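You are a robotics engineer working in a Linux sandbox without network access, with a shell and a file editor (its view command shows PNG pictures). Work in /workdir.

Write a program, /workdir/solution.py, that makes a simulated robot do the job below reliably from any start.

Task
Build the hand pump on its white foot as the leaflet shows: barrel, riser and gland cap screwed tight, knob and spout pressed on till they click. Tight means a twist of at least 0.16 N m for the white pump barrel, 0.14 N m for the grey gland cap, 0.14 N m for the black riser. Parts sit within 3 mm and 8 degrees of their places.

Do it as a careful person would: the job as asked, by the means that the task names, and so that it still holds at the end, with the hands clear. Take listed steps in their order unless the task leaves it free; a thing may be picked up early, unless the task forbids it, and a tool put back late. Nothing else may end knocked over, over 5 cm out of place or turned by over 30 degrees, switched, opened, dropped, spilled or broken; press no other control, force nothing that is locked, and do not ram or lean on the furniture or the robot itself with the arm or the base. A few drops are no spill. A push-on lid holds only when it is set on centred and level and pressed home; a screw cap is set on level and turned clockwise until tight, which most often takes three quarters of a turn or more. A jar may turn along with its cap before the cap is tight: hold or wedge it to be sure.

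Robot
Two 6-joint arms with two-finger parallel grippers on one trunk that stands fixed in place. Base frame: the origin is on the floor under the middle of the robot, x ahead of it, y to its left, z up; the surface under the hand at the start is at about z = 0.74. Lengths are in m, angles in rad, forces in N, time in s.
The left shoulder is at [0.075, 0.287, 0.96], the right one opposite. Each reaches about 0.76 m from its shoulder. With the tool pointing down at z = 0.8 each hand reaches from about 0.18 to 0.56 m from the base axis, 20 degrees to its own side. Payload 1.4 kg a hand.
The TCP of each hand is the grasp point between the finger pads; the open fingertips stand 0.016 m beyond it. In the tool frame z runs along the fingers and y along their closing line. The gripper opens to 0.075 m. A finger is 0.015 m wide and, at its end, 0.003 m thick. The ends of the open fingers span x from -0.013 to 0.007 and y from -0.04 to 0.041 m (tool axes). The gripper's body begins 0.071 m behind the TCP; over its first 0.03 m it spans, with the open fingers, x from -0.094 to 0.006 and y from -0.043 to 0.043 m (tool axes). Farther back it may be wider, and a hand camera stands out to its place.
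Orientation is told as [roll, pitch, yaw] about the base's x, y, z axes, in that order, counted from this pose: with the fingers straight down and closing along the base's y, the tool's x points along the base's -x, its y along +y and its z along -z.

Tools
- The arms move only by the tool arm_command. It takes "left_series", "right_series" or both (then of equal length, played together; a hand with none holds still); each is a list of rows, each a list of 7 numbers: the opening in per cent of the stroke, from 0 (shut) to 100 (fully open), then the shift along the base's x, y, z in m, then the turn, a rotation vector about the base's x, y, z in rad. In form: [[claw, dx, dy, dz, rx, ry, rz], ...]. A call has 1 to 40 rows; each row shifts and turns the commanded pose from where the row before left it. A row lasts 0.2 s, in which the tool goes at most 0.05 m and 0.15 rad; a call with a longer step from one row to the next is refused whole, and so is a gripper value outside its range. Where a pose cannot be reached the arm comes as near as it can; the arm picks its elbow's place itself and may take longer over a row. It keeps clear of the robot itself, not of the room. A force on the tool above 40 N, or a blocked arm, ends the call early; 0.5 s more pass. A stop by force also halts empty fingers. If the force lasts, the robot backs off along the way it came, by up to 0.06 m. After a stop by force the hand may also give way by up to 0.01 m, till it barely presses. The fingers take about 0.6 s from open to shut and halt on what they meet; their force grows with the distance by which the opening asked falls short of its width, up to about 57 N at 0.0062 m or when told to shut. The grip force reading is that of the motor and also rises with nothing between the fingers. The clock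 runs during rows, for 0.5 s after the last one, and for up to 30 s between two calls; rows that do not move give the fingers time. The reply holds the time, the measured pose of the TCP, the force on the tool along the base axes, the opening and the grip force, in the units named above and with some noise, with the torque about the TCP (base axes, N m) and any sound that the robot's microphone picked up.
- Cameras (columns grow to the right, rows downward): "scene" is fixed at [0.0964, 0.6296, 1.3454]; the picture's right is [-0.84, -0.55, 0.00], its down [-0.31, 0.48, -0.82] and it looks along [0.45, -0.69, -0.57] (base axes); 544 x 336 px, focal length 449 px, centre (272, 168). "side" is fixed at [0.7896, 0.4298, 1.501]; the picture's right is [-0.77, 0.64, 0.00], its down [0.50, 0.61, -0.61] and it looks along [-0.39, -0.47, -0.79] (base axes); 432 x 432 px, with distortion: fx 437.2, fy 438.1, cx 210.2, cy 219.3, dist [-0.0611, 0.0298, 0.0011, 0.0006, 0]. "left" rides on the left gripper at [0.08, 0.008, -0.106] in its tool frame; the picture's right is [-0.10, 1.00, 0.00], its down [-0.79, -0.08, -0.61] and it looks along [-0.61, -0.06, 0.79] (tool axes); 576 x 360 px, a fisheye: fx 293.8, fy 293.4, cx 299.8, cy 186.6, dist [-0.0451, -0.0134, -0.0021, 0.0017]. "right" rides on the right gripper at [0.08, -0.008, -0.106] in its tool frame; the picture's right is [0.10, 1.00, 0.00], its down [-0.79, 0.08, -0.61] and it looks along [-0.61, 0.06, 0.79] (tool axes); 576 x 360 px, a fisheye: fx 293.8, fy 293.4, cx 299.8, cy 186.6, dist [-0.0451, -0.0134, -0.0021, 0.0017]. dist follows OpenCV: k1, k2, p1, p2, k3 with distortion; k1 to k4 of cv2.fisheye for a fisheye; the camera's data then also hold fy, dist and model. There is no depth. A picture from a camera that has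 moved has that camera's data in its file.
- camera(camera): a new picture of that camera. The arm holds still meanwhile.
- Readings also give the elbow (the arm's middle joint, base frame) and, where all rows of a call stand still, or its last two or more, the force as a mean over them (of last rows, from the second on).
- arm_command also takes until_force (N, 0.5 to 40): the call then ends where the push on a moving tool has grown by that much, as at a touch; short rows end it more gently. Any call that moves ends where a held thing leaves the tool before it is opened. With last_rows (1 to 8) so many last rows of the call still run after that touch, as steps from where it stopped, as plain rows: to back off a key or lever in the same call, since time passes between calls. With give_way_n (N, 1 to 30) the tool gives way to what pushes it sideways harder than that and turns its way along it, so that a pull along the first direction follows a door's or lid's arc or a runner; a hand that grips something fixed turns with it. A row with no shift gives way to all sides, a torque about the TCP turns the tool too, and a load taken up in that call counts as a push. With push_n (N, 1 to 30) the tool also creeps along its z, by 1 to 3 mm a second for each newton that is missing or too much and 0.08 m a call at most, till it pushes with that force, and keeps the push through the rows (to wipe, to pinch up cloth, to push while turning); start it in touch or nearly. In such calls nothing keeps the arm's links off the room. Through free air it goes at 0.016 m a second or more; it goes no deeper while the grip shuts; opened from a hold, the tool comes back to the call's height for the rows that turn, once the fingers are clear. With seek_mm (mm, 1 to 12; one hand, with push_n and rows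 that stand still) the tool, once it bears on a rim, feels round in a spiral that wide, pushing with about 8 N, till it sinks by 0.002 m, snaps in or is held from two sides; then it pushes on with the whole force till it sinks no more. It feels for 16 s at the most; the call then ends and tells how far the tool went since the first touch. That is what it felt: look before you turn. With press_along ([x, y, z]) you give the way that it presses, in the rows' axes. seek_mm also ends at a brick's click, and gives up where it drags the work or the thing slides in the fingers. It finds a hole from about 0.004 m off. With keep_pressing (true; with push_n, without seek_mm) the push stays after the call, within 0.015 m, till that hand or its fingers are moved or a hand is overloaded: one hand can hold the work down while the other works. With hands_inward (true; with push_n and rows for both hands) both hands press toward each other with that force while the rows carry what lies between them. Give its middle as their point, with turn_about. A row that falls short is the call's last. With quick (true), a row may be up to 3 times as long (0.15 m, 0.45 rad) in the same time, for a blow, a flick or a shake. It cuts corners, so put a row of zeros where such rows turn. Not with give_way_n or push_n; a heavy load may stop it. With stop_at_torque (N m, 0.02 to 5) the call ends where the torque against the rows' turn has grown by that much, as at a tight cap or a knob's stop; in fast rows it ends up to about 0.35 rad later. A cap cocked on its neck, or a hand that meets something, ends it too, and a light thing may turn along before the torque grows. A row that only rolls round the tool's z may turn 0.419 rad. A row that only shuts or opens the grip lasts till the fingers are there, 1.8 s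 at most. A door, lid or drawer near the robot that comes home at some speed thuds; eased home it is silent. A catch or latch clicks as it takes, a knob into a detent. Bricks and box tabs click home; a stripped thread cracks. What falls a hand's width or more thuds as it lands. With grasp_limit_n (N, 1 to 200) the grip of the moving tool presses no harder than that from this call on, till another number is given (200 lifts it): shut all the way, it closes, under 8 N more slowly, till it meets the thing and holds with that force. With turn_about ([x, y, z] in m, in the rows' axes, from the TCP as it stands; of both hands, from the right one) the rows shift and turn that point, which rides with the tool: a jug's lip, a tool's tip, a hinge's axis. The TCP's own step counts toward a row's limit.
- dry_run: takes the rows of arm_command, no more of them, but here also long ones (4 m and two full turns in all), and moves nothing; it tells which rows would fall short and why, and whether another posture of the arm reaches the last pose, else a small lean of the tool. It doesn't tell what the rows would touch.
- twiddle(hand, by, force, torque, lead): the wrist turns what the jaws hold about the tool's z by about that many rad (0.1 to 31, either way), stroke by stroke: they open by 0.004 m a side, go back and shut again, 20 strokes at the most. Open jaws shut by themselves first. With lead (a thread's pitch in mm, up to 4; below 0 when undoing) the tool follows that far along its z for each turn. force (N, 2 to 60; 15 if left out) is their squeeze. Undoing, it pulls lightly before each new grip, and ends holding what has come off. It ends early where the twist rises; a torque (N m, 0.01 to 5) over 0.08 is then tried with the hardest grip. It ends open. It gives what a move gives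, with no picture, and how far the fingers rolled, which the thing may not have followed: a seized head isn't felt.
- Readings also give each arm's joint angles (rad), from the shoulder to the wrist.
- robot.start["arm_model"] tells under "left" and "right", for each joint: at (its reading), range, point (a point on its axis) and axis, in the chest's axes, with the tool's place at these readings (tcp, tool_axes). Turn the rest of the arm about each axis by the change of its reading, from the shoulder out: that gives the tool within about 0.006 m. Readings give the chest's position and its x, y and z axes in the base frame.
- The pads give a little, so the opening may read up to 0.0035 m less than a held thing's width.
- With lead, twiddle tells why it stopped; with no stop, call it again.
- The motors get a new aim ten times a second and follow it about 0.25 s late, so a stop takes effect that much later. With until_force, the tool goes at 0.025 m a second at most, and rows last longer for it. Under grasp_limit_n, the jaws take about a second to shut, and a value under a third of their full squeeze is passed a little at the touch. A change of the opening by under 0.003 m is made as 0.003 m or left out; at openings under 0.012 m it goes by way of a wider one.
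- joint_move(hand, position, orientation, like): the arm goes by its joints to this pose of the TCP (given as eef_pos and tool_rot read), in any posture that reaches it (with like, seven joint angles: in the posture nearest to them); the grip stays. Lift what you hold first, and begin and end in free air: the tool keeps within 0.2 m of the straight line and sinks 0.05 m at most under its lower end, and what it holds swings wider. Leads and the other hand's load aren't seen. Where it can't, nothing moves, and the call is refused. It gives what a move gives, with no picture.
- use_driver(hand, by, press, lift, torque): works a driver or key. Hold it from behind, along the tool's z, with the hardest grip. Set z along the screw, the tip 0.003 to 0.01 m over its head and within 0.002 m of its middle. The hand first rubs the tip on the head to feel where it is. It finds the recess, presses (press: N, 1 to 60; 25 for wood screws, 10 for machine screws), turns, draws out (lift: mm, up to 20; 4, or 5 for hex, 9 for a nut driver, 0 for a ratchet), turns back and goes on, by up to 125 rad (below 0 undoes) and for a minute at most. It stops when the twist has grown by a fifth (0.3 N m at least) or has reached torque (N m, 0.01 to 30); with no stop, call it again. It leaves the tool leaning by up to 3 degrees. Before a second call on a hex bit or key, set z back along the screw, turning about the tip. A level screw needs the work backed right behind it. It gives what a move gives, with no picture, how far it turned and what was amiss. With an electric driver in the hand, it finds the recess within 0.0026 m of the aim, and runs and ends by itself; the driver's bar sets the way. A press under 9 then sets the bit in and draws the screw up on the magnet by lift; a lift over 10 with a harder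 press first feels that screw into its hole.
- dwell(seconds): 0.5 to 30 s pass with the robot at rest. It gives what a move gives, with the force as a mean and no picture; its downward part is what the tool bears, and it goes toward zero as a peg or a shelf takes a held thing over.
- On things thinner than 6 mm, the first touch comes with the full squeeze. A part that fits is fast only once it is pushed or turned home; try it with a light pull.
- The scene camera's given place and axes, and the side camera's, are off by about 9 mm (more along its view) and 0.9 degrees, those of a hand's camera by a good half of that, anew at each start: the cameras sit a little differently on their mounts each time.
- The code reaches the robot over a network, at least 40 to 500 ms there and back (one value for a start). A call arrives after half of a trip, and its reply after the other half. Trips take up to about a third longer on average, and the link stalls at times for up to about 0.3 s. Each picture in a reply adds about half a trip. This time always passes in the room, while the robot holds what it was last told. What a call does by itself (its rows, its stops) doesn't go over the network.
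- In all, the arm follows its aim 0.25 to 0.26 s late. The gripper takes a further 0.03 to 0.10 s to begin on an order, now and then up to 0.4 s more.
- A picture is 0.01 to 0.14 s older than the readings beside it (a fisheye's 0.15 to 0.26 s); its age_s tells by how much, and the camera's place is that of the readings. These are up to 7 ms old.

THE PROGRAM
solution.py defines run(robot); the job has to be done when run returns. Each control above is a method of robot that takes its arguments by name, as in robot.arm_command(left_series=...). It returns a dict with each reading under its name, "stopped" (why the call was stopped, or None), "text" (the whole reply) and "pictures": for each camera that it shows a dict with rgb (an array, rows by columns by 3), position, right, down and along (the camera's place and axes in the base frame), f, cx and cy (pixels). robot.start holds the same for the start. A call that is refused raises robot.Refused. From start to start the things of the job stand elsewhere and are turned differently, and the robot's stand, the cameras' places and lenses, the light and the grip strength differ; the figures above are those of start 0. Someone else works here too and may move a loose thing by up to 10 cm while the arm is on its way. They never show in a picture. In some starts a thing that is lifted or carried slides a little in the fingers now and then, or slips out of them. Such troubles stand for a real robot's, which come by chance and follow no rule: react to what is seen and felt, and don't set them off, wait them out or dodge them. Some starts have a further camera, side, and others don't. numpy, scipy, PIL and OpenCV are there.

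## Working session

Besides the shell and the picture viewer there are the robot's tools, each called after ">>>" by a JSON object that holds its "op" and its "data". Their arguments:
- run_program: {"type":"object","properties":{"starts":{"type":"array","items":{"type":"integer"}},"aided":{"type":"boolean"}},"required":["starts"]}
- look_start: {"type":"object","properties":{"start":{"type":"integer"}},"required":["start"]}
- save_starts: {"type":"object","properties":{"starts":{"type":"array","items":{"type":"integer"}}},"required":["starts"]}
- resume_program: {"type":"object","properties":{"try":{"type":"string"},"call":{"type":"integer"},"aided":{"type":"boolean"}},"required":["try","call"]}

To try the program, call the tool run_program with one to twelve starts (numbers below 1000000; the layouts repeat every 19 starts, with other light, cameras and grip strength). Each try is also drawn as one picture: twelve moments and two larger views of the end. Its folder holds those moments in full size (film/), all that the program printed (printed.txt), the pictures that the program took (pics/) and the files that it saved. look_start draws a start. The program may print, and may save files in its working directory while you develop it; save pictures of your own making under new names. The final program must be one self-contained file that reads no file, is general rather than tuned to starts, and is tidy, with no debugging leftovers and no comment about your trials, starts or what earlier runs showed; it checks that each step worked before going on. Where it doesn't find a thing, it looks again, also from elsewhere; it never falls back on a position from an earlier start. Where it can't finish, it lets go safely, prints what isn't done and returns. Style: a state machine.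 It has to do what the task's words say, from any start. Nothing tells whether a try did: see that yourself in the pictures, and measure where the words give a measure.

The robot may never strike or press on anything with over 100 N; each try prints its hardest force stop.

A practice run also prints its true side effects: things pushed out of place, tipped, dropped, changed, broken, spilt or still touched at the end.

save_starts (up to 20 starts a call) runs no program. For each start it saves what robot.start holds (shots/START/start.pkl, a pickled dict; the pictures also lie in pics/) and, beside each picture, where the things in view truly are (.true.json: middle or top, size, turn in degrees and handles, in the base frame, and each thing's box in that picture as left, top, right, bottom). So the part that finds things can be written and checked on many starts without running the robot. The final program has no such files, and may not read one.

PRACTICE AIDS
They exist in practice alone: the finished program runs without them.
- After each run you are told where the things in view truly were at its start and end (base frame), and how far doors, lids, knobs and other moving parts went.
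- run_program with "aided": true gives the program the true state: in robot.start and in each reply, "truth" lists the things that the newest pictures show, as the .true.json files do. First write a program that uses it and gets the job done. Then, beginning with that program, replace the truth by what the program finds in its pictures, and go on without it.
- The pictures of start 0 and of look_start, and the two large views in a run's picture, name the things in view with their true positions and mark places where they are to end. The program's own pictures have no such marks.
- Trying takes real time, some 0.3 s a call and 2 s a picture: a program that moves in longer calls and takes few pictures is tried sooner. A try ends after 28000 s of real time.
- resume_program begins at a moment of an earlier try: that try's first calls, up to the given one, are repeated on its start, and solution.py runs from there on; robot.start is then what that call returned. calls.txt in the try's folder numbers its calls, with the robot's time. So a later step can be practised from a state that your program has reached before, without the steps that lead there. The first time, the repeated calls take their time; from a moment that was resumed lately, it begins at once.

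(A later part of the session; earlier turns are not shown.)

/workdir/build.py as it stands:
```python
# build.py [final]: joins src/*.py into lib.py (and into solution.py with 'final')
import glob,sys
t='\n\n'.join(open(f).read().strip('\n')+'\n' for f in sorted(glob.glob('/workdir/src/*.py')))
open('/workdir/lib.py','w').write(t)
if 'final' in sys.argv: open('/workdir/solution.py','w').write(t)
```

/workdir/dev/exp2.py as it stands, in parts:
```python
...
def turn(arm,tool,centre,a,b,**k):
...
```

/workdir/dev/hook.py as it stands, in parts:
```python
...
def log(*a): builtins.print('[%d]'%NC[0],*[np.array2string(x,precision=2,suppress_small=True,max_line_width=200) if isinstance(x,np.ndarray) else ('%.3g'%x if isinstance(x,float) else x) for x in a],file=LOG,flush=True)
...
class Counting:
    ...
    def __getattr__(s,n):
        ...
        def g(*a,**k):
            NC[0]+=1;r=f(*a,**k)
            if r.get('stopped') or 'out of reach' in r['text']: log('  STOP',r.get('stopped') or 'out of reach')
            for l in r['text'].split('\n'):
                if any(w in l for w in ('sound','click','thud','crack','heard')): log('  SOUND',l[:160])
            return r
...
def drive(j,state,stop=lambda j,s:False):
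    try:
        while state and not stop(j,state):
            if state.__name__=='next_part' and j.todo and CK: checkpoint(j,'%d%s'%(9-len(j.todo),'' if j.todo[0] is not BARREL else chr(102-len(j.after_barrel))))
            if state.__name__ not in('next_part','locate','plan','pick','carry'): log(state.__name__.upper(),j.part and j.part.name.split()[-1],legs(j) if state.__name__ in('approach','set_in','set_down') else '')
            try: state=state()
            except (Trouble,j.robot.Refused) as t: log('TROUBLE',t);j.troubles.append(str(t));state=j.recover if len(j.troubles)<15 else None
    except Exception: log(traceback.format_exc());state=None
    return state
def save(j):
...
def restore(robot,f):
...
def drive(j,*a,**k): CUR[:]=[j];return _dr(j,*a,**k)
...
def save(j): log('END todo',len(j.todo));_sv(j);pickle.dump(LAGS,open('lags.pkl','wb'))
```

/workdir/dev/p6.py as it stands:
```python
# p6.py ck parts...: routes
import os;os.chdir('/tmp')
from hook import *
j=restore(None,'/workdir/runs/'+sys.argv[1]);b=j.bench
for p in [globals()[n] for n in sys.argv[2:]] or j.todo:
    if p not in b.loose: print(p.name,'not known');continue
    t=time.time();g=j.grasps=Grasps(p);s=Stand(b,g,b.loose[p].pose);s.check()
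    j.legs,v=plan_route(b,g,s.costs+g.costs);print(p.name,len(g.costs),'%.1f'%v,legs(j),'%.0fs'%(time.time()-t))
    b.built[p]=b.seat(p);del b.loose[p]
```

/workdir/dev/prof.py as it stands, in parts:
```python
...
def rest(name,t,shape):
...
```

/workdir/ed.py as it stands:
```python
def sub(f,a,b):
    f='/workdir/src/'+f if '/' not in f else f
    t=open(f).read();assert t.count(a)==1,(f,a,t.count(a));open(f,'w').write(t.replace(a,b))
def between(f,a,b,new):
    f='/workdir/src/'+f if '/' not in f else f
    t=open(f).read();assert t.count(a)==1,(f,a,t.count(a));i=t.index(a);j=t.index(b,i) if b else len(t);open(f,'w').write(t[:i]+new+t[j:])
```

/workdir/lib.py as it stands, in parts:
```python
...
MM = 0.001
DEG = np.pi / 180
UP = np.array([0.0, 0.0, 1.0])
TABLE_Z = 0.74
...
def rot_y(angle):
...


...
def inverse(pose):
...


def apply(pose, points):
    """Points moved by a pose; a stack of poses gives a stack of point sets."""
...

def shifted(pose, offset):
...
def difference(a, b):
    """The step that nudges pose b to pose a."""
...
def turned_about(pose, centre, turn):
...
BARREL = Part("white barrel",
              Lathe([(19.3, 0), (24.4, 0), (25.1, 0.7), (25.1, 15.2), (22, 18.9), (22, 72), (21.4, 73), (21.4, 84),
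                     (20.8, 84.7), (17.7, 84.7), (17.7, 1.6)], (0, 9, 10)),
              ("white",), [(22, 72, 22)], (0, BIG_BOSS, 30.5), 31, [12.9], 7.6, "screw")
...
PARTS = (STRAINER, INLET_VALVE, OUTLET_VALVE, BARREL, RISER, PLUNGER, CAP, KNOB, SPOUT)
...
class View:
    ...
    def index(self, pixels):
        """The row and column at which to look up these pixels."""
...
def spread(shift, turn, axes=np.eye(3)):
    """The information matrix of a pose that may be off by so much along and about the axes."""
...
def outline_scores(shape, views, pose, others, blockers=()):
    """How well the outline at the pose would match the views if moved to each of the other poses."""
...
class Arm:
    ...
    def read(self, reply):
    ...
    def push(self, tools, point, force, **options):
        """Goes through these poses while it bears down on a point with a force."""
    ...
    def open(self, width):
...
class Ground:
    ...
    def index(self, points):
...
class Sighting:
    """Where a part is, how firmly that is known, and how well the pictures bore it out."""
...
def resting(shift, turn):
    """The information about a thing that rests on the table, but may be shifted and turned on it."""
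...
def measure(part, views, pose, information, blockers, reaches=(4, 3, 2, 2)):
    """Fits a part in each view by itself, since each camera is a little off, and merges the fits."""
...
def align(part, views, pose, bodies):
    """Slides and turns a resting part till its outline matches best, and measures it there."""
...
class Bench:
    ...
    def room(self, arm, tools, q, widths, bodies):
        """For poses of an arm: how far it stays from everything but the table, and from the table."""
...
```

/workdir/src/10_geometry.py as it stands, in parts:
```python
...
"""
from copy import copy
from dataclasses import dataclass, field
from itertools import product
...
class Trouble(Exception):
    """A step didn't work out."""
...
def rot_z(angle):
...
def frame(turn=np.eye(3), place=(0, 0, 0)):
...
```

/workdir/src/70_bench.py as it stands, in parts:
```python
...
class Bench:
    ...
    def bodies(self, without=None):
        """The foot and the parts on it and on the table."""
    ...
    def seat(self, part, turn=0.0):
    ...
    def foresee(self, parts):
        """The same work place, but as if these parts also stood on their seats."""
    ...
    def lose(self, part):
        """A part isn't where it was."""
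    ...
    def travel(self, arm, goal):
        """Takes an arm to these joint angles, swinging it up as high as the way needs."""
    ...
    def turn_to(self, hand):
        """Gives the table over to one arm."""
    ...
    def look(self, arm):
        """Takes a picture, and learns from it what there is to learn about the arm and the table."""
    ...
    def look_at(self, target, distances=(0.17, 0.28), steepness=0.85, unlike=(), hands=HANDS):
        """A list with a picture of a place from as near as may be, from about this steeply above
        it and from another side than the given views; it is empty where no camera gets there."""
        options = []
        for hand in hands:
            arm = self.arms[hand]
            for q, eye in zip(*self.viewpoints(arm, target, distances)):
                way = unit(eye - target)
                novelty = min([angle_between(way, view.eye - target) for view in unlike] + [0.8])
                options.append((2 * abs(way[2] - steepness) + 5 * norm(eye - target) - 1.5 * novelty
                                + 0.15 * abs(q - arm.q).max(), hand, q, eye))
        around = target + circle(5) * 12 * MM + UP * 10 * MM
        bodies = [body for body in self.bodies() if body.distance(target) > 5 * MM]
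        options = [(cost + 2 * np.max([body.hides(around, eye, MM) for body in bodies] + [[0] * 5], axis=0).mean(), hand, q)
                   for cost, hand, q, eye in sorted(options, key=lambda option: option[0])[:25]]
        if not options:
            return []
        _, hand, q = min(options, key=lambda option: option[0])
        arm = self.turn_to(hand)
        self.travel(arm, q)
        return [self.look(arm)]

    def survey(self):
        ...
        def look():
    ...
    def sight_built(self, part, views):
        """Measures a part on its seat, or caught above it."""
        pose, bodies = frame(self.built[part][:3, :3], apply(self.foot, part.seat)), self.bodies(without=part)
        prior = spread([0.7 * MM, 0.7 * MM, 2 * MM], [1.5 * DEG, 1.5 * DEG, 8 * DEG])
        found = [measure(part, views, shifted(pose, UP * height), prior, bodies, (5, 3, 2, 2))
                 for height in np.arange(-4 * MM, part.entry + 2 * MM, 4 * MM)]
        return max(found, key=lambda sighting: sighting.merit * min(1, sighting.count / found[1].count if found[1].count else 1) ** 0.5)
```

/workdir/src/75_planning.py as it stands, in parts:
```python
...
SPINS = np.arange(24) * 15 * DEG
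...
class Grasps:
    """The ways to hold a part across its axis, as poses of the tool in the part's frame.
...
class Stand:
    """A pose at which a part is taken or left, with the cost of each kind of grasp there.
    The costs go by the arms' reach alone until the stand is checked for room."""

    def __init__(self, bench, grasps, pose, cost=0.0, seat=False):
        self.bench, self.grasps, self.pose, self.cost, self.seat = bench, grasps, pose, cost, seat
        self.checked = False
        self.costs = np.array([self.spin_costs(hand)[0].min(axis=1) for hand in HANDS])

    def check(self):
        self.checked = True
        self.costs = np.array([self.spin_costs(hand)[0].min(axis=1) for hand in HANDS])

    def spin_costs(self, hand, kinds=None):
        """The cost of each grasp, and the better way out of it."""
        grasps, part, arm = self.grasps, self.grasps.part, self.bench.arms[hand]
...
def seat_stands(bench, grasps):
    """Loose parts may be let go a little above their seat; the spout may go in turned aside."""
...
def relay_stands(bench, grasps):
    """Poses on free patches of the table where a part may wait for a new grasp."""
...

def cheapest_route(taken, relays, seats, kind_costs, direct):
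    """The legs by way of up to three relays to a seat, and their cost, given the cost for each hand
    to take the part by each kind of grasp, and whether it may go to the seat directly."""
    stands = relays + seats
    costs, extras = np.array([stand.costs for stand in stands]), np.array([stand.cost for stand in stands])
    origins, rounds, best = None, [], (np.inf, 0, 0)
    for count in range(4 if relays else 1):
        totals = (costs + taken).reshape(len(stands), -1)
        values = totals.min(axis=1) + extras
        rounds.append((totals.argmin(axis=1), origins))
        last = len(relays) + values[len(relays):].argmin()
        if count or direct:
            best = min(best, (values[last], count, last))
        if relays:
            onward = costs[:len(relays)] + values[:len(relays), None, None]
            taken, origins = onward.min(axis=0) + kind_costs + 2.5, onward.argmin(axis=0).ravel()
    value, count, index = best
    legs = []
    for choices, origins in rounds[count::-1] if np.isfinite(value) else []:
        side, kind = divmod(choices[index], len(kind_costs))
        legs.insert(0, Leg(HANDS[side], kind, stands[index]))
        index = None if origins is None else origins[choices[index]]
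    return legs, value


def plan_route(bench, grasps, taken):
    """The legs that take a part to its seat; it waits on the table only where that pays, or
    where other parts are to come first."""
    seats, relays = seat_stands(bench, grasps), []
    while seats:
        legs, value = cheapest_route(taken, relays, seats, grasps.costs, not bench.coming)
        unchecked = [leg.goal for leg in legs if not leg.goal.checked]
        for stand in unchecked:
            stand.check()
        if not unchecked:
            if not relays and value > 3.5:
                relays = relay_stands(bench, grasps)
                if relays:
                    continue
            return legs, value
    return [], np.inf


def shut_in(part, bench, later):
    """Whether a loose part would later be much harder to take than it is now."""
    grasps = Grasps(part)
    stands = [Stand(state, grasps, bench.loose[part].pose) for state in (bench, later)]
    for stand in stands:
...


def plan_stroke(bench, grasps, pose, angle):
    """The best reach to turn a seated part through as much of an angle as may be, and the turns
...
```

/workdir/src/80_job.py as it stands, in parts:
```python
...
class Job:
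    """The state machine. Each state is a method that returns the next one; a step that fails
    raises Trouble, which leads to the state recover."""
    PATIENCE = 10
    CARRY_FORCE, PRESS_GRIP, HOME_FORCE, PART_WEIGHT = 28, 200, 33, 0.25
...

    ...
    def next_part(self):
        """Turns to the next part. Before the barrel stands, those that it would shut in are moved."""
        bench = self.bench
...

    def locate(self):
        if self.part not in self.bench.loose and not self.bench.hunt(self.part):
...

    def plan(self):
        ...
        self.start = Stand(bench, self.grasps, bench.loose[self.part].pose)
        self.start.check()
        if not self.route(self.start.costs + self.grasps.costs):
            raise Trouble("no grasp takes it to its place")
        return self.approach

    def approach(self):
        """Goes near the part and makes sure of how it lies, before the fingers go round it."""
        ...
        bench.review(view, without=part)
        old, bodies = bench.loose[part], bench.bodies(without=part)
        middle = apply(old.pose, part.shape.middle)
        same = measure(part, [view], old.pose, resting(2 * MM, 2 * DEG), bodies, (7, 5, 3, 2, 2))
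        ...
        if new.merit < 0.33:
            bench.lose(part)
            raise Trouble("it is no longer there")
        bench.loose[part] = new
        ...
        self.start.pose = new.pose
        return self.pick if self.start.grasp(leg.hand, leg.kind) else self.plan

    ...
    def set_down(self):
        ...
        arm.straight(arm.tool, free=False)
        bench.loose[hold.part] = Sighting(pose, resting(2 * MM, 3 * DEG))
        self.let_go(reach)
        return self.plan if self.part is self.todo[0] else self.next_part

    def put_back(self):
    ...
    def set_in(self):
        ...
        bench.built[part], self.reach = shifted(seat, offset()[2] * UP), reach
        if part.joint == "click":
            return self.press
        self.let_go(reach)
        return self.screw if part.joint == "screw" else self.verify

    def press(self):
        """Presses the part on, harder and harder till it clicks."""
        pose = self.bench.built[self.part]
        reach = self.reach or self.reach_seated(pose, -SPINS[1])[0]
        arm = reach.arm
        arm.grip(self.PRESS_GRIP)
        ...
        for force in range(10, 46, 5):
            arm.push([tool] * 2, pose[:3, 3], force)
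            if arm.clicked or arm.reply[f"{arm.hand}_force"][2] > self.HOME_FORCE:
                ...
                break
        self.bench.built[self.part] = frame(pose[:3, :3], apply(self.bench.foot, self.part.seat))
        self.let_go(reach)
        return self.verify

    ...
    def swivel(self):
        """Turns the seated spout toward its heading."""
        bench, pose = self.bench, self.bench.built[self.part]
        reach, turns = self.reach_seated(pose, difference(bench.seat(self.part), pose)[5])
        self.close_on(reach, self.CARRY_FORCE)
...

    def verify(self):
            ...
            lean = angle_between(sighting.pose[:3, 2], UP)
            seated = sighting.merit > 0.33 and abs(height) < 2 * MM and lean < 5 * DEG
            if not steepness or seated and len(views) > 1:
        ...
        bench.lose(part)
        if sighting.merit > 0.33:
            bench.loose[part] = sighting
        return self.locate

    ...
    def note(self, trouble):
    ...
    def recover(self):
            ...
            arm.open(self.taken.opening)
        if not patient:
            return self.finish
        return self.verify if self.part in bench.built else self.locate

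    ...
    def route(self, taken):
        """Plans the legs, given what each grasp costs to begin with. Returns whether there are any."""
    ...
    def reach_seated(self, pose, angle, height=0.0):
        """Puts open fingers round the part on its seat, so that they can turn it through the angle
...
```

```bash
cd /workdir && cat > e.py <<'EOF'
from ed import *
f='75_planning.py'
sub(f,'''    The costs go by the arms' reach alone until the stand is checked for room."""

    def __init__(self, bench, grasps, pose, cost=0.0, seat=False):
        self.bench, self.grasps, self.pose, self.cost, self.seat = bench, grasps, pose, cost, seat
        self.checked = False
''','''    The costs go by the arms' reach alone until the stand is checked for room. A part that is
    left at a lean settles into another stand, its rest."""

    def __init__(self, bench, grasps, pose, cost=0.0, seat=False, rest=None):
        self.bench, self.grasps, self.pose, self.cost, self.seat = bench, grasps, pose, cost, seat
        self.rest, self.checked = rest or self, False
''')
sub(f,'''def cheapest_route(''','''def leaning_stands(relays):
    """Leaving a round part on its side at a slight lean spares the hand some of its turn."""
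    stands = []
    for relay in relays:
        part, pose = relay.grasps.part, relay.pose
        if part.round and abs(pose[2, 2]) < 0.3:
            pose = turned_about(pose, apply(pose, part.shape.middle), pose[:3, :3] @ rot_y(10 * DEG) @ pose[:3, :3].T)
            pose = shifted(pose, (TABLE_Z - apply(pose, part.skin)[:, 2].min()) * UP)
            stands.append(Stand(relay.bench, relay.grasps, pose, relay.cost + 2, rest=relay))
    return stands


def cheapest_route(''')
sub(f,"onward = costs[:len(relays)] + values","onward = np.array([relay.rest.costs for relay in relays]) + values")
between(f,"    seats, relays = seat_stands(bench, grasps), []\n","def shut_in",'''    seats, relays = seat_stands(bench, grasps), []
    widenings = [(3.5, lambda: relay_stands(bench, grasps)), (20, lambda: leaning_stands(relays))]
    while seats:
        legs, value = cheapest_route(taken, relays, seats, grasps.costs, not bench.coming)
        unchecked = {stand for leg in legs for stand in (leg.goal, leg.goal.rest) if not stand.checked}
        for stand in unchecked:
            stand.check()
        if not unchecked:
            if not widenings or value < widenings[0][0]:
                return legs, value
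            relays += widenings.pop(0)[1]()
    return [], np.inf


''')
f='80_job.py'
sub(f,"        bench.loose[hold.part] = Sighting(pose, resting(2 * MM, 3 * DEG))\n","        bench.loose[hold.part] = Sighting(stand.rest.pose @ inverse(stand.pose) @ pose, resting(2 * MM, 3 * DEG))\n")
EOF
python e.py; python build.py; python dev/p6.py 030_start1/1.ck INLET_VALVE
```

```text
red inlet valve 430 12.9  |r t150 z17 ->100(0.44,0.23) |l t70 z18 ->seat 10s
```

```bash
cd /workdir && cat > e.py <<'EOF'
from ed import *
f='70_bench.py'
between(f,'''        prior = spread([0.7 * MM, 0.7 * MM, 2 * MM], [1.5 * DEG''',None,'''        if not part.round:
            fine = frame(rot_z(np.arange(-14, 15, 2) * DEG))
            sectors = pose @ frame(rot_z(np.arange(12) * 30 * DEG))
            scores = np.array([outline_scores(part.shape, views, sector, sector @ fine, bodies) for sector in sectors])
            scores[0] *= 1.1
            sector, step = np.unravel_index(scores.argmax(), scores.shape)
            pose = sectors[sector] @ fine[step]
        prior = spread([0.7 * MM, 0.7 * MM, 2 * MM], [1.5 * DEG, 1.5 * DEG, 8 * DEG])
        found = [measure(part, views, shifted(pose, UP * height), prior, bodies, (5, 3, 2, 2))
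                 for height in np.arange(-4 * MM, part.entry + 2 * MM, 4 * MM)]
        return max(found, key=lambda sighting: sighting.merit * min(1, sighting.count / max(found[1].count, 1)) ** 0.5)
''')
sub(f,'''        if not options:
            return []
        _, hand, q = min(options, key=lambda option: option[0])
        arm = self.turn_to(hand)
        self.travel(arm, q)
        return [self.look(arm)]
''','''        for _, hand, q in sorted(options, key=lambda option: option[0])[:4]:
            with suppress(Trouble):
                arm = self.turn_to(hand)
                self.travel(arm, q)
                return [self.look(arm)]
        return []
''')
f='80_job.py'
between(f,'''        """Turns to the next part.''','    def locate','''        """Turns to the next part. Before the barrel stands, all later ones have a turn, for those
        that it would shut in have to be moved."""
        if not self.todo:
            return self.finish
        self.part = self.after_barrel.pop() if self.todo[0] is BARREL and self.after_barrel else self.todo[0]
        self.outlook = self.bench.foresee(PARTS[:PARTS.index(self.part)])
        self.grasps, self.troubles, self.plans, self.legs = Grasps(self.part), [], 0, []
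        return self.locate

''')
sub(f,'''        self.start.check()
        if not self.route(self.start.costs + self.grasps.costs):
''','''        self.start.check()
        if self.outlook.coming and not shut_in(self.start, self.outlook):
            return self.next_part
        if not self.route(self.start.costs + self.grasps.costs):
            bench.lose(self.part)
''')
between(f,"        old, bodies = bench.loose[part], bench.bodies(without=part)\n","        return self.pick if",'''        old, bodies = bench.loose[part].pose, bench.bodies(without=part)
        same = measure(part, [view], old, resting(2 * MM, 2 * DEG), bodies, (7, 5, 3, 2, 2))
        moved = align(part, [view], old, bodies)
        new = moved if moved.merit > same.merit + 0.1 else same
        if new.merit < (0.2 if self.troubles else 0.33):
            bench.lose(part)
            raise Trouble("it is no longer there")
        bench.loose[part], self.start.pose = new, new.pose
''')
sub(f,"        return self.plan if self.part is self.todo[0] else self.next_part\n","        return self.next_part if self.outlook.coming else self.plan\n")
sub(f,'''        if part.joint == "click":
            return self.press
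''','''        if part.joint == "click" and part.round:
            return self.press
''')
sub(f,'''        pose = self.bench.built[self.part]
        reach = self.reach or self.reach_seated(pose, -SPINS[1])[0]
''','''        seat = self.bench.seat(self.part)
        reach = self.reach or self.reach_seated(seat, -DEG, self.part.perch)[0]
''')
sub(f,"arm.push([tool] * 2, pose[:3, 3], force)","arm.push([tool] * 2, seat[:3, 3], force)")
sub(f,"        self.bench.built[self.part] = frame(pose[:3, :3], apply(self.bench.foot, self.part.seat))\n","        self.bench.built[self.part] = seat\n")
sub(f,'"""Turns the seated spout toward its heading."""','"""Turns the spout toward its heading, which can only be done before it has clicked."""')
between(f,"            seated = sighting.merit > 0.33 and","        bench.lose(part)\n        if sighting.merit",'''            seen = sighting.merit > 0.33
            seated = seen and lean < 5 * DEG and abs(height) < (2.5 * MM if self.fastened else part.perch + 2 * MM)
            if not steepness or seated and len(views) > 1:
                break
            views += bench.look_at(apply(seat, UP * part.shape.height), steepness=steepness, unlike=views)
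        bench.built[part] = sighting.pose
        aside = not part.round and abs(turn) > (6.5 if self.fastened else 3) * DEG
        if seated and not aside and (self.fastened or part.joint == "loose"):
            bench.built[part] = seat
            self.todo.pop(0)
            return self.next_part
        self.note("it isn't home")
        if seen and part.joint != "loose" and height < part.perch + 2.5 * MM and not (aside and self.fastened):
            return self.screw if part.joint == "screw" else self.swivel if aside else self.press
''')
sub(f,"        if sighting.merit > 0.33:\n            bench.loose","        if seen:\n            bench.loose")
sub(f,'''        if not patient:
            return self.finish
''','''        if self.part and self.outlook.coming and len(self.troubles) > 2:
            return self.next_part
        if not patient:
            return self.finish
''')
sub(f,"PATIENCE = 10","PATIENCE = 12")
f='75_planning.py'
between(f,'def shut_in','def plan_stroke','''def shut_in(stand, later):
    """Whether a part would later be much harder to take from its stand than it is now."""
    then = Stand(later, stand.grasps, stand.pose)
    then.check()
    return (then.costs + stand.grasps.costs).min() > (stand.costs + stand.grasps.costs).min() + 1.5


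''')
sub('10_geometry.py','from copy import copy\n','from contextlib import suppress\nfrom copy import copy\n')
sub('dev/hook.py' if 0 else '/workdir/dev/hook.py',"log('  STOP',r.get('stopped') or 'out of reach')","log('  STOP',r.get('stopped') or r['text'][:300].replace('\\n',' '))")
sub('/workdir/dev/hook.py',"len(j.troubles)<15","len(j.troubles)<17")
EOF
python e.py; python build.py; head -20 src/10_geometry.py; cat > dev/whole.py <<'EOF'
import sys;sys.path.insert(0,'/workdir/dev')
from hook import *
def run(robot):
    j=Job(Counting(robot));drive(j,j.survey,lambda j,s:len(j.troubles)>7);save(j)
EOF
cp dev/whole.py solution.py
```

```text
"""Builds the hand pump on its foot.

The hand cameras measure everything by fitting the outlines of known shapes. The fixed foot
serves as the reference against which both arms are calibrated while they work. A state machine
takes each part through: find, plan, pick, (lay down and take anew), set in, fasten, check.
Units are m, rad, N and s. Poses are 4 x 4 matrices, often whole stacks of them.
"""
from contextlib import suppress
from copy import copy
from dataclasses import dataclass, field
from itertools import product

import cv2
import numpy as np
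from scipy import ndimage
from scipy.spatial import ConvexHull
from scipy.spatial.transform import Rotation

MM = 0.001
DEG = np.pi / 180
```

```bash
cd /workdir && cat > dev/res.py <<'EOF'
# res.py run ck [stop_todo]: writes a solution.py that resumes from a checkpoint
import sys,re
run,ck=sys.argv[1:3];left=sys.argv[3] if len(sys.argv)>3 else '0'
open('/workdir/solution.py','w').write('''import sys;sys.path.insert(0,'/workdir/dev')
from hook import *
def run(robot):
    j=restore(Counting(robot),'/workdir/runs/%s/%s.ck');drive(j,j.next_part,lambda j,s:len(j.troubles)>7 or 0<len(j.todo)<=%s);save(j)
'''%(run,ck,left))
print(run,re.search(r'\[(\d+)\] CK %s\n'%ck,open('/workdir/runs/%s/log.txt'%run).read()).group(1))
EOF
python dev/res.py 030_start4 8
```

```text
030_start4 730
```

>>> {"op": "resume_program", "data": {"try": "030_start4", "call": 730}}

```text
start 4: the program ran to its end; ended at 2236 s after 109 calls; force stops 0; side effects: none; picture: runs/031_start4/film.png
truly, at the start (base frame, m): green strainer middle [0.442, -0.293, 0.751], turned -146.0 degrees; red inlet valve middle [0.443, 0.001, 0.751], turned -95.0 degrees; yellow outlet valve middle [0.498, 0.075, 0.751], turned -94.0 degrees; pump plunger middle [0.565, 0.147, 0.782], turned 143.0 degrees; white pump barrel middle [0.745, 0.23, 0.764], turned 174.0 degrees; black riser middle [0.433, -0.195, 0.757], turned 48.0 degrees; grey gland cap middle [0.452, -0.058, 0.749], turned 177.0 degrees; blue pump knob middle [0.498, 0.158, 0.753], turned 85.0 degrees; swivel spout middle [0.508, -0.305, 0.748], turned -54.0 degrees; red blade fuse middle [0.485, -0.497, 0.754], turned -90.0 degrees; blue blade fuse middle [0.485, -0.545, 0.754], turned -90.0 degrees; orange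 blade fuse middle [0.485, -0.593, 0.754], turned -90.0 degrees; black dust cap middle [0.505, -0.415, 0.75], turned -90.0 degrees; round charger middle [0.585, -0.42, 0.757], turned -90.0 degrees; switch panel fascia middle [0.62, -0.63, 0.782], turned -90.0 degrees
truly, at the end (base frame, m): green strainer middle [0.59, 0.019, 0.781], turned -118.0 degrees; red inlet valve middle [0.59, 0.018, 0.79], turned -81.0 degrees; yellow outlet valve middle [0.589, -0.065, 0.782], turned -96.0 degrees; pump plunger middle [0.59, 0.02, 0.853], turned 123.0 degrees; white pump barrel middle [0.59, 0.02, 0.813], turned -119.0 degrees; black riser middle [0.59, -0.065, 0.796], turned -157.0 degrees; grey gland cap middle [0.59, 0.02, 0.852], turned 172.0 degrees; blue pump knob middle [0.59, 0.02, 0.896], turned 68.0 degrees; swivel spout middle [0.569, -0.065, 0.854], turned -91.0 degrees; black dust cap middle [0.505, -0.415, 0.75], turned -90.0 degrees; red blade fuse middle [0.485, -0.497, 0.754], turned -90.0 degrees; blue blade fuse middle [0.485, -0.545, 0.754], turned -90.0 degrees; round charger middle [0.585, -0.42, 0.757], turned -90.0 degrees; orange blade fuse middle [0.485, -0.593, 0.754], turned -90.0 degrees; battery voltmeter middle [0.66, -0.42, 0.754], turned -90.0 degrees; switch panel fascia middle [0.62, -0.63, 0.782], turned -90.0 degrees
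```

```bash
cd /workdir && cut -c1-150 runs/031_start4/log.txt | grep -v settle; cp dev/whole.py solution.py
```

```text
[730] CK 8
[730] APPROACH spout  |r t100 z66 ->93(0.41,-0.31) |r t80 z44 ->seat
[738]   grip 28 11.7 24
[740]   hold 0.388 [-1.5  0.8 -0.8  2.4 -0.7  1.1] foot False
[740] SET_DOWN spout  |r t99 z64 ->93(0.41,-0.31) |r t80 z44 ->seat
[742]   hold 0.43 [-0.3 -0.1 -0.7 -5.9  0.2  0.5] foot False
[742] SET_DOWN spout  |r t99 z63 ->93(0.41,-0.31) |r t80 z44 ->seat
[744]   hold 0.511 [-0.2 -0.4  0.7 -3.5  1.8  1.4] foot False
[744] SET_DOWN spout  |r t101 z63 ->93(0.41,-0.31) |r t80 z44 ->seat
[746]   hold 0.563 [-0.1  0.2  1.3 -3.   1.6  0.2] foot False
[752]   straight [-2.  -0.7 -1.7]
[752] APPROACH spout  |r t80 z44 ->seat
[759]   grip 28 11.1 27.2
[760]   straight [-1.8  1.  -1.7]
[761]   hold 0.553 [-0.1 -0.4  0.  -1.9 -0.4  0.9] foot False
[761] SET_IN spout  |r t79 z42 ->seat
[763]   hold 0.558 [ 0.6 -0.5 -0.3 -0.2  1.5  0.6] foot False
[763]   lowest 2
[763]   opening [-1.05 -0.25]
[767]   push 4 [-0.9  0.2 78.6] [-0.1 -0. ] [ 1.6 -0.6  0.9]
[767]   in [-0.9  0.2 78.6] [-0.1 -0. ]
[769]   push 4 [-0.6  0.8 66. ] [0.1 0.1] [-0.3 -2.1  4.2]
[772] VERIFY spout 
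[773]   built 0.66 120 [-0.1 -1.2 66.4] [-0.7  1.6] yaw 104
[775]   built 0.68 257 [-0.1 -0.9 67. ] [0.2 1.7] yaw 106
[775] NOTE it isn't home
[775] SWIVEL spout 
[779]   straight [-1.7  3.9  0.7]
[779]   stroke right tilt 70 arc 74 w 12 op 35 z 118
[780]   grip 28 11.1 24.2
[785]    tw -5 -2 -1 -5 -5
[788]   straight [ 3.8 -4.4 -1.8]
[788] VERIFY spout 
[789]   built 0.48 145 [ 0.5 -0.7 66.3] [-0.5  1.9] yaw 162
[791]   built 0.50 270 [ 0.4 -0.9 66.6] [-0.8  2. ] yaw 161
[791] NOTE it isn't home
[791] SWIVEL spout 
[797]   stroke right tilt 41 arc 19 w 12 op 35 z 119
[798]   grip 28 10.9 27.4
[800]    tw -3 -6
[803]   straight [ 2.4 -1.7  0.1]
[803] VERIFY spout 
[804]   built 0.58 115 [ 1.  -0.2 67.6] [-1.8  1.4] yaw 175
[806]   built 0.61 271 [ 0.9 -0.1 68.4] [-2.2  1.6] yaw 176
[806] NOTE it isn't home
[806] SWIVEL spout 
[812]   stroke right tilt 42 arc 4 w 12 op 35 z 120
[813]   grip 28 10.9 27.9
[814]    tw -10
[817]   straight [ 2.6 -2.1  0. ]
[817] VERIFY spout 
[818]   built 0.58 118 [ 0.4 -0.  66.8] [-2.1  0.5] yaw 178
[820]   built 0.62 267 [ 0.4  0.2 68.1] [-2.6  0.6] yaw 178
[820] NOTE it isn't home
[820] PRESS spout 
[825]   stroke right tilt 40 arc -1 w 12 op 35 z 123
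[826]   grip 200 10.4 56.3
[827]   push 10  [-3.1 -0.9 11. ]
[828]   push 15  [-1.3  0.7 10.2]
[829]   STOP stopped in row 4 (right hand): the arm was blocked; the commanded pose is now the measured one
[830]   push 20  [-0.7  0.1  2.3]
[831]   STOP stopped in row 8 (right hand): the arm was blocked; the commanded pose is now the measured one
[831]   SOUND heard: snap
[832]   push 25  [1.2 1.3 1.1]
[835]   straight [ 2.3 -2.7  1.3]
[835] VERIFY spout 
[836]   built 0.59 117 [ 0.2  0.3 65.2] [ 0.2 -0.6] yaw 177
[838]   built 0.60 252 [ 0.1  0.  65.8] [ 0.4 -0.4] yaw 177
[838] FINISH spout 
[839] END todo 0
[839] cpu 72.1
```

```bash
cd /workdir && cat > e.py <<'EOF'
from ed import *
f='80_job.py'
sub(f,"self.reach_seated(pose, difference(bench.seat(self.part), pose)[5])","self.reach_seated(pose, 1.15 * difference(bench.seat(self.part), pose)[5])")
sub(f,'"""Turns the spout toward its heading, which can only be done before it has clicked."""','''"""Turns the spout toward its heading, which can only be done before it has clicked.
        The thin stem follows the fingers only in part."""''')
EOF
python e.py; python build.py; cp dev/whole.py solution.py
```

```text
(no output)
```

>>> {"op": "run_program", "data": {"starts": [7,8,9,10,11,12,13,14,15,16,17,18]}}

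```text
start 7: the simulator could not run this start; take another

start 8: the simulator could not run this start; take another

start 9: the program did not end by itself; ended at 143 s after 60 calls; force stops 0; side effects: none; picture: runs/032_start9/film.png
truly, at the start (base frame, m): green strainer middle [0.391, 0.133, 0.751], turned 96.0 degrees; red inlet valve middle [0.629, -0.108, 0.751], turned -143.0 degrees; yellow outlet valve middle [0.379, 0.191, 0.751], turned -105.0 degrees; pump plunger middle [0.505, 0.33, 0.782], turned -65.0 degrees; white pump barrel middle [0.569, 0.052, 0.764], turned 92.0 degrees; black riser middle [0.334, -0.162, 0.757], turned -120.0 degrees; grey gland cap middle [0.405, 0.277, 0.749], turned -166.0 degrees; blue pump knob middle [0.573, 0.379, 0.753], turned -156.0 degrees; swivel spout middle [0.523, -0.106, 0.748], turned -63.0 degrees; black dust cap middle [0.405, -0.315, 0.75], turned -90.0 degrees; round charger middle [0.485, -0.32, 0.757], turned -90.0 degrees; red blade fuse middle [0.385, -0.397, 0.754], turned -90.0 degrees; battery voltmeter middle [0.56, -0.32, 0.754], turned -90.0 degrees; blue blade fuse middle [0.385, -0.445, 0.754], turned -90.0 degrees
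truly, at the end (base frame, m): green strainer middle [0.391, 0.133, 0.751], turned 96.0 degrees; red inlet valve middle [0.629, -0.108, 0.751], turned -143.0 degrees; yellow outlet valve middle [0.379, 0.191, 0.751], turned -105.0 degrees; pump plunger middle [0.505, 0.33, 0.782], turned -65.0 degrees; white pump barrel middle [0.569, 0.052, 0.764], turned 92.0 degrees; black riser middle [0.334, -0.162, 0.757], turned -120.0 degrees; grey gland cap middle [0.405, 0.277, 0.749], turned -166.0 degrees; blue pump knob middle [0.573, 0.379, 0.753], turned -156.0 degrees; swivel spout middle [0.523, -0.106, 0.748], turned -63.0 degrees; black dust cap middle [0.405, -0.315, 0.75], turned -90.0 degrees; round charger middle [0.485, -0.32, 0.757], turned -90.0 degrees; battery voltmeter middle [0.56, -0.32, 0.754], turned -90.0 degrees; red blade fuse middle [0.385, -0.397, 0.754], turned -90.0 degrees

start 10: the program ran to its end; ended at 208 s after 61 calls; force stops 0; side effects: none; picture: runs/032_start10/film.png
truly, at the start (base frame, m): green strainer middle [0.478, 0.181, 0.751], turned -125.0 degrees; red inlet valve middle [0.361, -0.202, 0.751], turned 127.0 degrees; yellow outlet valve middle [0.566, -0.277, 0.751], turned -45.0 degrees; pump plunger middle [0.631, -0.072, 0.782], turned 137.0 degrees; white pump barrel middle [0.652, 0.088, 0.764], turned -28.0 degrees; black riser middle [0.535, 0.004, 0.757], turned 93.0 degrees; grey gland cap middle [0.373, -0.046, 0.749], turned -130.0 degrees; blue pump knob middle [0.406, 0.045, 0.753], turned 102.0 degrees; swivel spout middle [0.578, -0.108, 0.748], turned -99.0 degrees; black dust cap middle [0.405, -0.515, 0.75], turned -90.0 degrees; round charger middle [0.485, -0.52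, 0.757], turned -90.0 degrees; battery voltmeter middle [0.56, -0.52, 0.754], turned -90.0 degrees; red blade fuse middle [0.385, -0.597, 0.754], turned -90.0 degrees
truly, at the end (base frame, m): green strainer middle [0.478, 0.181, 0.751], turned -125.0 degrees; red inlet valve middle [0.361, -0.202, 0.751], turned 127.0 degrees; yellow outlet valve middle [0.566, -0.277, 0.751], turned -45.0 degrees; pump plunger middle [0.631, -0.072, 0.782], turned 137.0 degrees; white pump barrel middle [0.652, 0.088, 0.764], turned -28.0 degrees; black riser middle [0.535, 0.004, 0.757], turned 93.0 degrees; grey gland cap middle [0.373, -0.046, 0.749], turned -130.0 degrees; blue pump knob middle [0.406, 0.045, 0.753], turned 102.0 degrees; swivel spout middle [0.578, -0.108, 0.748], turned -99.0 degrees; black dust cap middle [0.405, -0.515, 0.75], turned -90.0 degrees; round charger middle [0.485, -0.52, 0.757], turned -90.0 degrees; red blade fuse middle [0.385, -0.597, 0.754], turned -90.0 degrees; blue blade fuse middle [0.385, -0.645, 0.754], turned -90.0 degrees; battery voltmeter middle [0.56, -0.52, 0.754], turned -90.0 degrees; orange blade fuse middle [0.385, -0.693, 0.754], turned -90.0 degrees

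start 11: the program ran to its end; ended at 2046 s after 791 calls; force stops 0; side effects: none; picture: runs/032_start11/film.png
truly, at the start (base frame, m): green strainer middle [0.385, 0.03, 0.751], turned -149.0 degrees; red inlet valve middle [0.528, -0.22, 0.751], turned 83.0 degrees; yellow outlet valve middle [0.342, -0.018, 0.751], turned -104.0 degrees; pump plunger middle [0.581, 0.318, 0.782], turned 8.0 degrees; white pump barrel middle [0.595, 0.187, 0.764], turned 117.0 degrees; black riser middle [0.392, -0.223, 0.757], turned -43.0 degrees; grey gland cap middle [0.588, -0.043, 0.749], turned -113.0 degrees; blue pump knob middle [0.411, 0.296, 0.753], turned -61.0 degrees; swivel spout middle [0.367, -0.105, 0.748], turned -46.0 degrees; black dust cap middle [0.405, -0.315, 0.75], turned -90.0 degrees; round charger middle [0.485, -0.32, 0.757], turned -90.0 degrees; red blade fuse middle [0.385, -0.397, 0.754], turned -90.0 degrees
truly, at the end (base frame, m): green strainer middle [0.491, 0.12, 0.781], turned -180.0 degrees; red inlet valve middle [0.491, 0.119, 0.79], turned 114.0 degrees; yellow outlet valve middle [0.49, 0.035, 0.782], turned -89.0 degrees; pump plunger middle [0.49, 0.12, 0.853], turned -21.0 degrees; white pump barrel middle [0.49, 0.12, 0.813], turned -118.0 degrees; black riser middle [0.49, 0.035, 0.796], turned -173.0 degrees; grey gland cap middle [0.49, 0.12, 0.852], turned -128.0 degrees; blue pump knob middle [0.49, 0.12, 0.896], turned -90.0 degrees; swivel spout middle [0.468, 0.035, 0.855], turned -90.0 degrees; red blade fuse middle [0.385, -0.397, 0.754], turned -90.0 degrees; blue blade fuse middle [0.385, -0.445, 0.754], turned -90.0 degrees; black dust cap middle [0.405, -0.315, 0.75], turned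 -90.0 degrees; orange blade fuse middle [0.385, -0.493, 0.754], turned -90.0 degrees; round charger middle [0.485, -0.32, 0.757], turned -90.0 degrees; switch panel fascia middle [0.52, -0.53, 0.782], turned -90.0 degrees; battery voltmeter middle [0.56, -0.32, 0.754], turned -90.0 degrees

start 12: the program ran to its end; ended at 3226 s after 1170 calls; force stops 0; side effects: none; picture: runs/032_start12/film.png
truly, at the start (base frame, m): green strainer middle [0.326, 0.199, 0.751], turned -123.0 degrees; red inlet valve middle [0.37, 0.047, 0.751], turned -2.0 degrees; yellow outlet valve middle [0.371, 0.116, 0.751], turned -24.0 degrees; pump plunger middle [0.413, 0.238, 0.782], turned 143.0 degrees; white pump barrel middle [0.462, 0.379, 0.764], turned -176.0 degrees; black riser middle [0.536, -0.032, 0.757], turned -177.0 degrees; grey gland cap middle [0.521, 0.305, 0.749], turned -8.0 degrees; blue pump knob middle [0.604, 0.268, 0.753], turned 113.0 degrees; swivel spout middle [0.547, -0.166, 0.748], turned 5.0 degrees; black dust cap middle [0.405, -0.265, 0.75], turned -90.0 degrees; round charger middle [0.485, -0.27, 0.757], turned -90.0 degrees; red blade fuse middle [0.385, -0.347, 0.754], turned -90.0 degrees; blue blade fuse middle [0.385, -0.395, 0.754], turned -90.0 degrees; battery voltmeter middle [0.56, -0.27, 0.754], turned -90.0 degrees
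truly, at the end (base frame, m): green strainer middle [0.489, 0.169, 0.781], turned -120.0 degrees; red inlet valve middle [0.489, 0.169, 0.79], turned 3.0 degrees; yellow outlet valve middle [0.49, 0.085, 0.782], turned -85.0 degrees; pump plunger middle [0.49, 0.169, 0.853], turned 143.0 degrees; white pump barrel middle [0.49, 0.17, 0.813], turned 60.0 degrees; black riser middle [0.49, 0.085, 0.796], turned -122.0 degrees; grey gland cap middle [0.49, 0.17, 0.852], turned -24.0 degrees; blue pump knob middle [0.49, 0.169, 0.896], turned 97.0 degrees; swivel spout middle [0.51, 0.096, 0.855], turned 118.0 degrees; red blade fuse middle [0.385, -0.347, 0.754], turned -90.0 degrees; blue blade fuse middle [0.385, -0.395, 0.754], turned -90.0 degrees; orange blade fuse middle [0.385, -0.443, 0.754], turned -90.0 degrees; black dust cap middle [0.405, -0.265, 0.75], turned -90.0 degrees; round charger middle [0.485, -0.27, 0.757], turned -90.0 degrees; switch panel fascia middle [0.52, -0.48, 0.782], turned -90.0 degrees; battery voltmeter middle [0.56, -0.27, 0.754], turned -90.0 degrees

start 13: the simulator could not run this start; take another

start 14: the program ran to its end; ended at 4930 s after 2015 calls; force stops 0; side effects: none; picture: runs/032_start14/film.png
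truly, at the start (base frame, m): green strainer middle [0.35, 0.399, 0.751], turned -105.0 degrees; red inlet valve middle [0.536, -0.201, 0.751], turned -128.0 degrees; yellow outlet valve middle [0.465, -0.137, 0.751], turned 96.0 degrees; pump plunger middle [0.491, 0.33, 0.782], turned 21.0 degrees; white pump barrel middle [0.637, 0.181, 0.764], turned 139.0 degrees; black riser middle [0.541, -0.093, 0.757], turned -148.0 degrees; grey gland cap middle [0.395, 0.069, 0.749], turned 43.0 degrees; blue pump knob middle [0.381, 0.342, 0.753], turned 98.0 degrees; swivel spout middle [0.383, -0.229, 0.748], turned -52.0 degrees; blue blade fuse middle [0.385, -0.445, 0.754], turned -90.0 degrees; red blade fuse middle [0.385, -0.397, 0.754], turned -90.0 degrees; orange blade fuse middle [0.385, -0.493, 0.754], turned -90.0 degrees; black dust cap middle [0.405, -0.315, 0.75], turned -90.0 degrees; round charger middle [0.485, -0.32, 0.757], turned -90.0 degrees; switch panel fascia middle [0.52, -0.53, 0.782], turned -90.0 degrees; battery voltmeter middle [0.56, -0.32, 0.754], turned -90.0 degrees
truly, at the end (base frame, m): green strainer middle [0.49, 0.12, 0.781], turned 155.0 degrees; red inlet valve middle [0.49, 0.12, 0.79], turned -19.0 degrees; yellow outlet valve middle [0.49, 0.034, 0.782], turned 116.0 degrees; pump plunger middle [0.491, 0.33, 0.782], turned 21.0 degrees; white pump barrel middle [0.49, 0.12, 0.813], turned -118.0 degrees; black riser middle [0.489, 0.035, 0.796], turned -71.0 degrees; grey gland cap middle [0.395, 0.069, 0.749], turned 43.0 degrees; blue pump knob middle [0.381, 0.342, 0.753], turned 98.0 degrees; swivel spout middle [0.383, -0.229, 0.748], turned -52.0 degrees; red blade fuse middle [0.385, -0.397, 0.754], turned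 -90.0 degrees; black dust cap middle [0.405, -0.315, 0.75], turned -90.0 degrees; orange blade fuse middle [0.385, -0.493, 0.754], turned -90.0 degrees; leaflet middle [0.821, 0.128, 0.873], turned -93.0 degrees; round charger middle [0.485, -0.32, 0.757], turned -90.0 degrees; switch panel fascia middle [0.52, -0.53, 0.782], turned -90.0 degrees; battery voltmeter middle [0.56, -0.32, 0.754], turned -90.0 degrees

start 15: the program ran to its end; ended at 2554 s after 1009 calls; force stops 0; side effects: charge socket tipped; charge socket was pushed out of place; picture: runs/032_start15/film.png
truly, at the start (base frame, m): green strainer middle [0.505, 0.284, 0.751], turned 20.0 degrees; red inlet valve middle [0.582, 0.044, 0.751], turned -175.0 degrees; yellow outlet valve middle [0.331, 0.031, 0.751], turned 40.0 degrees; pump plunger middle [0.349, 0.105, 0.782], turned -158.0 degrees; white pump barrel middle [0.612, 0.308, 0.764], turned 168.0 degrees; black riser middle [0.588, 0.129, 0.757], turned 77.0 degrees; grey gland cap middle [0.523, 0.409, 0.749], turned -70.0 degrees; blue pump knob middle [0.443, 0.284, 0.753], turned -12.0 degrees; swivel spout middle [0.638, -0.077, 0.748], turned 119.0 degrees; black dust cap middle [0.405, -0.265, 0.75], turned -90.0 degrees; round charger middle [0.485, -0.27, 0.757], turned -90.0 degrees; red blade fuse middle [0.385, -0.347, 0.754], turned -90.0 degrees; battery voltmeter middle [0.56, -0.27, 0.754], turned -90.0 degrees
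truly, at the end (base frame, m): green strainer middle [0.49, 0.17, 0.781], turned 2.0 degrees; red inlet valve middle [0.49, 0.169, 0.79], turned -159.0 degrees; yellow outlet valve middle [0.491, 0.085, 0.782], turned -20.0 degrees; pump plunger middle [0.491, 0.169, 0.853], turned -141.0 degrees; white pump barrel middle [0.49, 0.17, 0.813], turned -116.0 degrees; black riser middle [0.49, 0.085, 0.796], turned 164.0 degrees; grey gland cap middle [0.49, 0.17, 0.852], turned -87.0 degrees; blue pump knob middle [0.491, 0.17, 0.896], turned -26.0 degrees; swivel spout middle [0.468, 0.088, 0.855], turned -97.0 degrees; red blade fuse middle [0.385, -0.347, 0.754], turned -90.0 degrees; blue blade fuse middle [0.385, -0.395, 0.754], turned -90.0 degrees; orange blade fuse middle [0.385, -0.443, 0.754], turned -90.0 degrees; black dust cap middle [0.405, -0.265, 0.75], turned -90.0 degrees; round charger middle [0.472, -0.279, 0.756], turned 45.0 degrees; switch panel fascia middle [0.52, -0.48, 0.782], turned -90.0 degrees; battery voltmeter middle [0.56, -0.27, 0.754], turned -90.0 degrees

start 16: the program ran to its end; ended at 1873 s after 746 calls; force stops 0; side effects: none; picture: runs/032_start16/film.png
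truly, at the start (base frame, m): green strainer middle [0.625, -0.055, 0.751], turned 97.0 degrees; red inlet valve middle [0.382, -0.039, 0.751], turned -109.0 degrees; yellow outlet valve middle [0.583, 0.075, 0.751], turned -171.0 degrees; pump plunger middle [0.381, 0.33, 0.782], turned -115.0 degrees; white pump barrel middle [0.616, 0.257, 0.764], turned 12.0 degrees; black riser middle [0.378, 0.067, 0.757], turned 72.0 degrees; grey gland cap middle [0.435, 0.237, 0.749], turned -175.0 degrees; blue pump knob middle [0.519, 0.204, 0.753], turned -166.0 degrees; swivel spout middle [0.465, -0.168, 0.748], turned 62.0 degrees; black dust cap middle [0.405, -0.365, 0.75], turned -90.0 degrees; round charger middle [0.485, -0.37, 0.757], turned -90.0 degrees; red blade fuse middle [0.385, -0.447, 0.754], turned -90.0 degrees; battery voltmeter middle [0.56, -0.37, 0.754], turned -90.0 degrees
truly, at the end (base frame, m): green strainer middle [0.489, 0.07, 0.781], turned 112.0 degrees; red inlet valve middle [0.489, 0.07, 0.79], turned -158.0 degrees; yellow outlet valve middle [0.491, -0.015, 0.782], turned -168.0 degrees; pump plunger middle [0.49, 0.07, 0.853], turned -146.0 degrees; white pump barrel middle [0.49, 0.07, 0.813], turned 144.0 degrees; black riser middle [0.49, -0.015, 0.796], turned 143.0 degrees; grey gland cap middle [0.49, 0.07, 0.852], turned 153.0 degrees; blue pump knob middle [0.49, 0.07, 0.896], turned 178.0 degrees; swivel spout middle [0.469, -0.015, 0.854], turned -89.0 degrees; red blade fuse middle [0.385, -0.447, 0.754], turned -90.0 degrees; black dust cap middle [0.405, -0.365, 0.75], turned -90.0 degrees; blue blade fuse middle [0.385, -0.495, 0.754], turned -90.0 degrees; round charger middle [0.485, -0.37, 0.757], turned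 -90.0 degrees; orange blade fuse middle [0.385, -0.543, 0.754], turned -90.0 degrees; battery voltmeter middle [0.56, -0.37, 0.754], turned -90.0 degrees; switch panel fascia middle [0.52, -0.58, 0.782], turned -90.0 degrees

start 17: the program ran to its end; ended at 1880 s after 712 calls; force stops 0; side effects: none; picture: runs/032_start17/film.png
truly, at the start (base frame, m): green strainer middle [0.376, 0.023, 0.751], turned 49.0 degrees; red inlet valve middle [0.378, -0.145, 0.751], turned 141.0 degrees; yellow outlet valve middle [0.5, -0.168, 0.751], turned -163.0 degrees; pump plunger middle [0.569, 0.213, 0.782], turned -42.0 degrees; white pump barrel middle [0.397, 0.141, 0.764], turned 147.0 degrees; black riser middle [0.512, -0.263, 0.757], turned -166.0 degrees; grey gland cap middle [0.456, 0.243, 0.749], turned -149.0 degrees; blue pump knob middle [0.529, 0.147, 0.753], turned 165.0 degrees; swivel spout middle [0.329, -0.331, 0.748], turned 180.0 degrees; black dust cap middle [0.405, -0.415, 0.75], turned -90.0 degrees; round charger middle [0.485, -0.42, 0.757], turned -90.0 degrees; red blade fuse middle [0.385, -0.497, 0.754], turned -90.0 degrees
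truly, at the end (base frame, m): green strainer middle [0.49, 0.02, 0.781], turned 60.0 degrees; red inlet valve middle [0.489, 0.02, 0.79], turned 154.0 degrees; yellow outlet valve middle [0.49, -0.065, 0.782], turned 136.0 degrees; pump plunger middle [0.491, 0.02, 0.853], turned -60.0 degrees; white pump barrel middle [0.49, 0.02, 0.813], turned -105.0 degrees; black riser middle [0.49, -0.065, 0.796], turned -90.0 degrees; grey gland cap middle [0.49, 0.02, 0.852], turned 180.0 degrees; blue pump knob middle [0.491, 0.02, 0.896], turned 149.0 degrees; swivel spout middle [0.329, -0.331, 0.748], turned 180.0 degrees; black dust cap middle [0.405, -0.415, 0.75], turned -90.0 degrees; red blade fuse middle [0.385, -0.497, 0.754], turned -90.0 degrees; round charger middle [0.485, -0.42, 0.757], turned -90.0 degrees; blue blade fuse middle [0.385, -0.545, 0.754], turned -90.0 degrees; battery voltmeter middle [0.56, -0.42, 0.754], turned -90.0 degrees; orange blade fuse middle [0.385, -0.593, 0.754], turned -90.0 degrees; switch panel fascia middle [0.52, -0.63, 0.782], turned -90.0 degrees

start 18: the program ran to its end; ended at 2156 s after 781 calls; force stops 0; side effects: none; picture: runs/032_start18/film.png
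truly, at the start (base frame, m): green strainer middle [0.599, 0.203, 0.751], turned -91.0 degrees; red inlet valve middle [0.39, 0.09, 0.751], turned 148.0 degrees; yellow outlet valve middle [0.338, -0.045, 0.751], turned 162.0 degrees; pump plunger middle [0.616, 0.054, 0.782], turned 110.0 degrees; white pump barrel middle [0.57, 0.271, 0.764], turned -171.0 degrees; black riser middle [0.597, -0.201, 0.757], turned 54.0 degrees; grey gland cap middle [0.344, 0.362, 0.749], turned -62.0 degrees; blue pump knob middle [0.33, 0.057, 0.753], turned 140.0 degrees; swivel spout middle [0.506, -0.068, 0.748], turned 147.0 degrees; red blade fuse middle [0.385, -0.397, 0.754], turned -90.0 degrees; blue blade fuse middle [0.385, -0.445, 0.754], turned -90.0 degrees; orange blade fuse middle [0.385, -0.493, 0.754], turned -90.0 degrees; black dust cap middle [0.405, -0.315, 0.75], turned -90.0 degrees; round charger middle [0.485, -0.32, 0.757], turned -90.0 degrees; switch panel fascia middle [0.52, -0.53, 0.782], turned -90.0 degrees; battery voltmeter middle [0.56, -0.32, 0.754], turned -90.0 degrees
truly, at the end (base frame, m): green strainer middle [0.489, 0.12, 0.781], turned -120.0 degrees; red inlet valve middle [0.49, 0.119, 0.79], turned 119.0 degrees; yellow outlet valve middle [0.489, 0.035, 0.782], turned -179.0 degrees; pump plunger middle [0.489, 0.12, 0.853], turned 107.0 degrees; white pump barrel middle [0.49, 0.12, 0.813], turned -121.0 degrees; black riser middle [0.49, 0.035, 0.796], turned 134.0 degrees; grey gland cap middle [0.49, 0.12, 0.852], turned -94.0 degrees; blue pump knob middle [0.49, 0.12, 0.896], turned 155.0 degrees; swivel spout middle [0.468, 0.036, 0.855], turned -94.0 degrees; red blade fuse middle [0.385, -0.397, 0.754], turned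 -90.0 degrees; blue blade fuse middle [0.385, -0.445, 0.754], turned -90.0 degrees; black dust cap middle [0.405, -0.315, 0.75], turned -90.0 degrees; orange blade fuse middle [0.385, -0.493, 0.754], turned -90.0 degrees; round charger middle [0.485, -0.32, 0.757], turned -90.0 degrees; switch panel fascia middle [0.52, -0.53, 0.782], turned -90.0 degrees; battery voltmeter middle [0.56, -0.32, 0.754], turned -90.0 degrees
```

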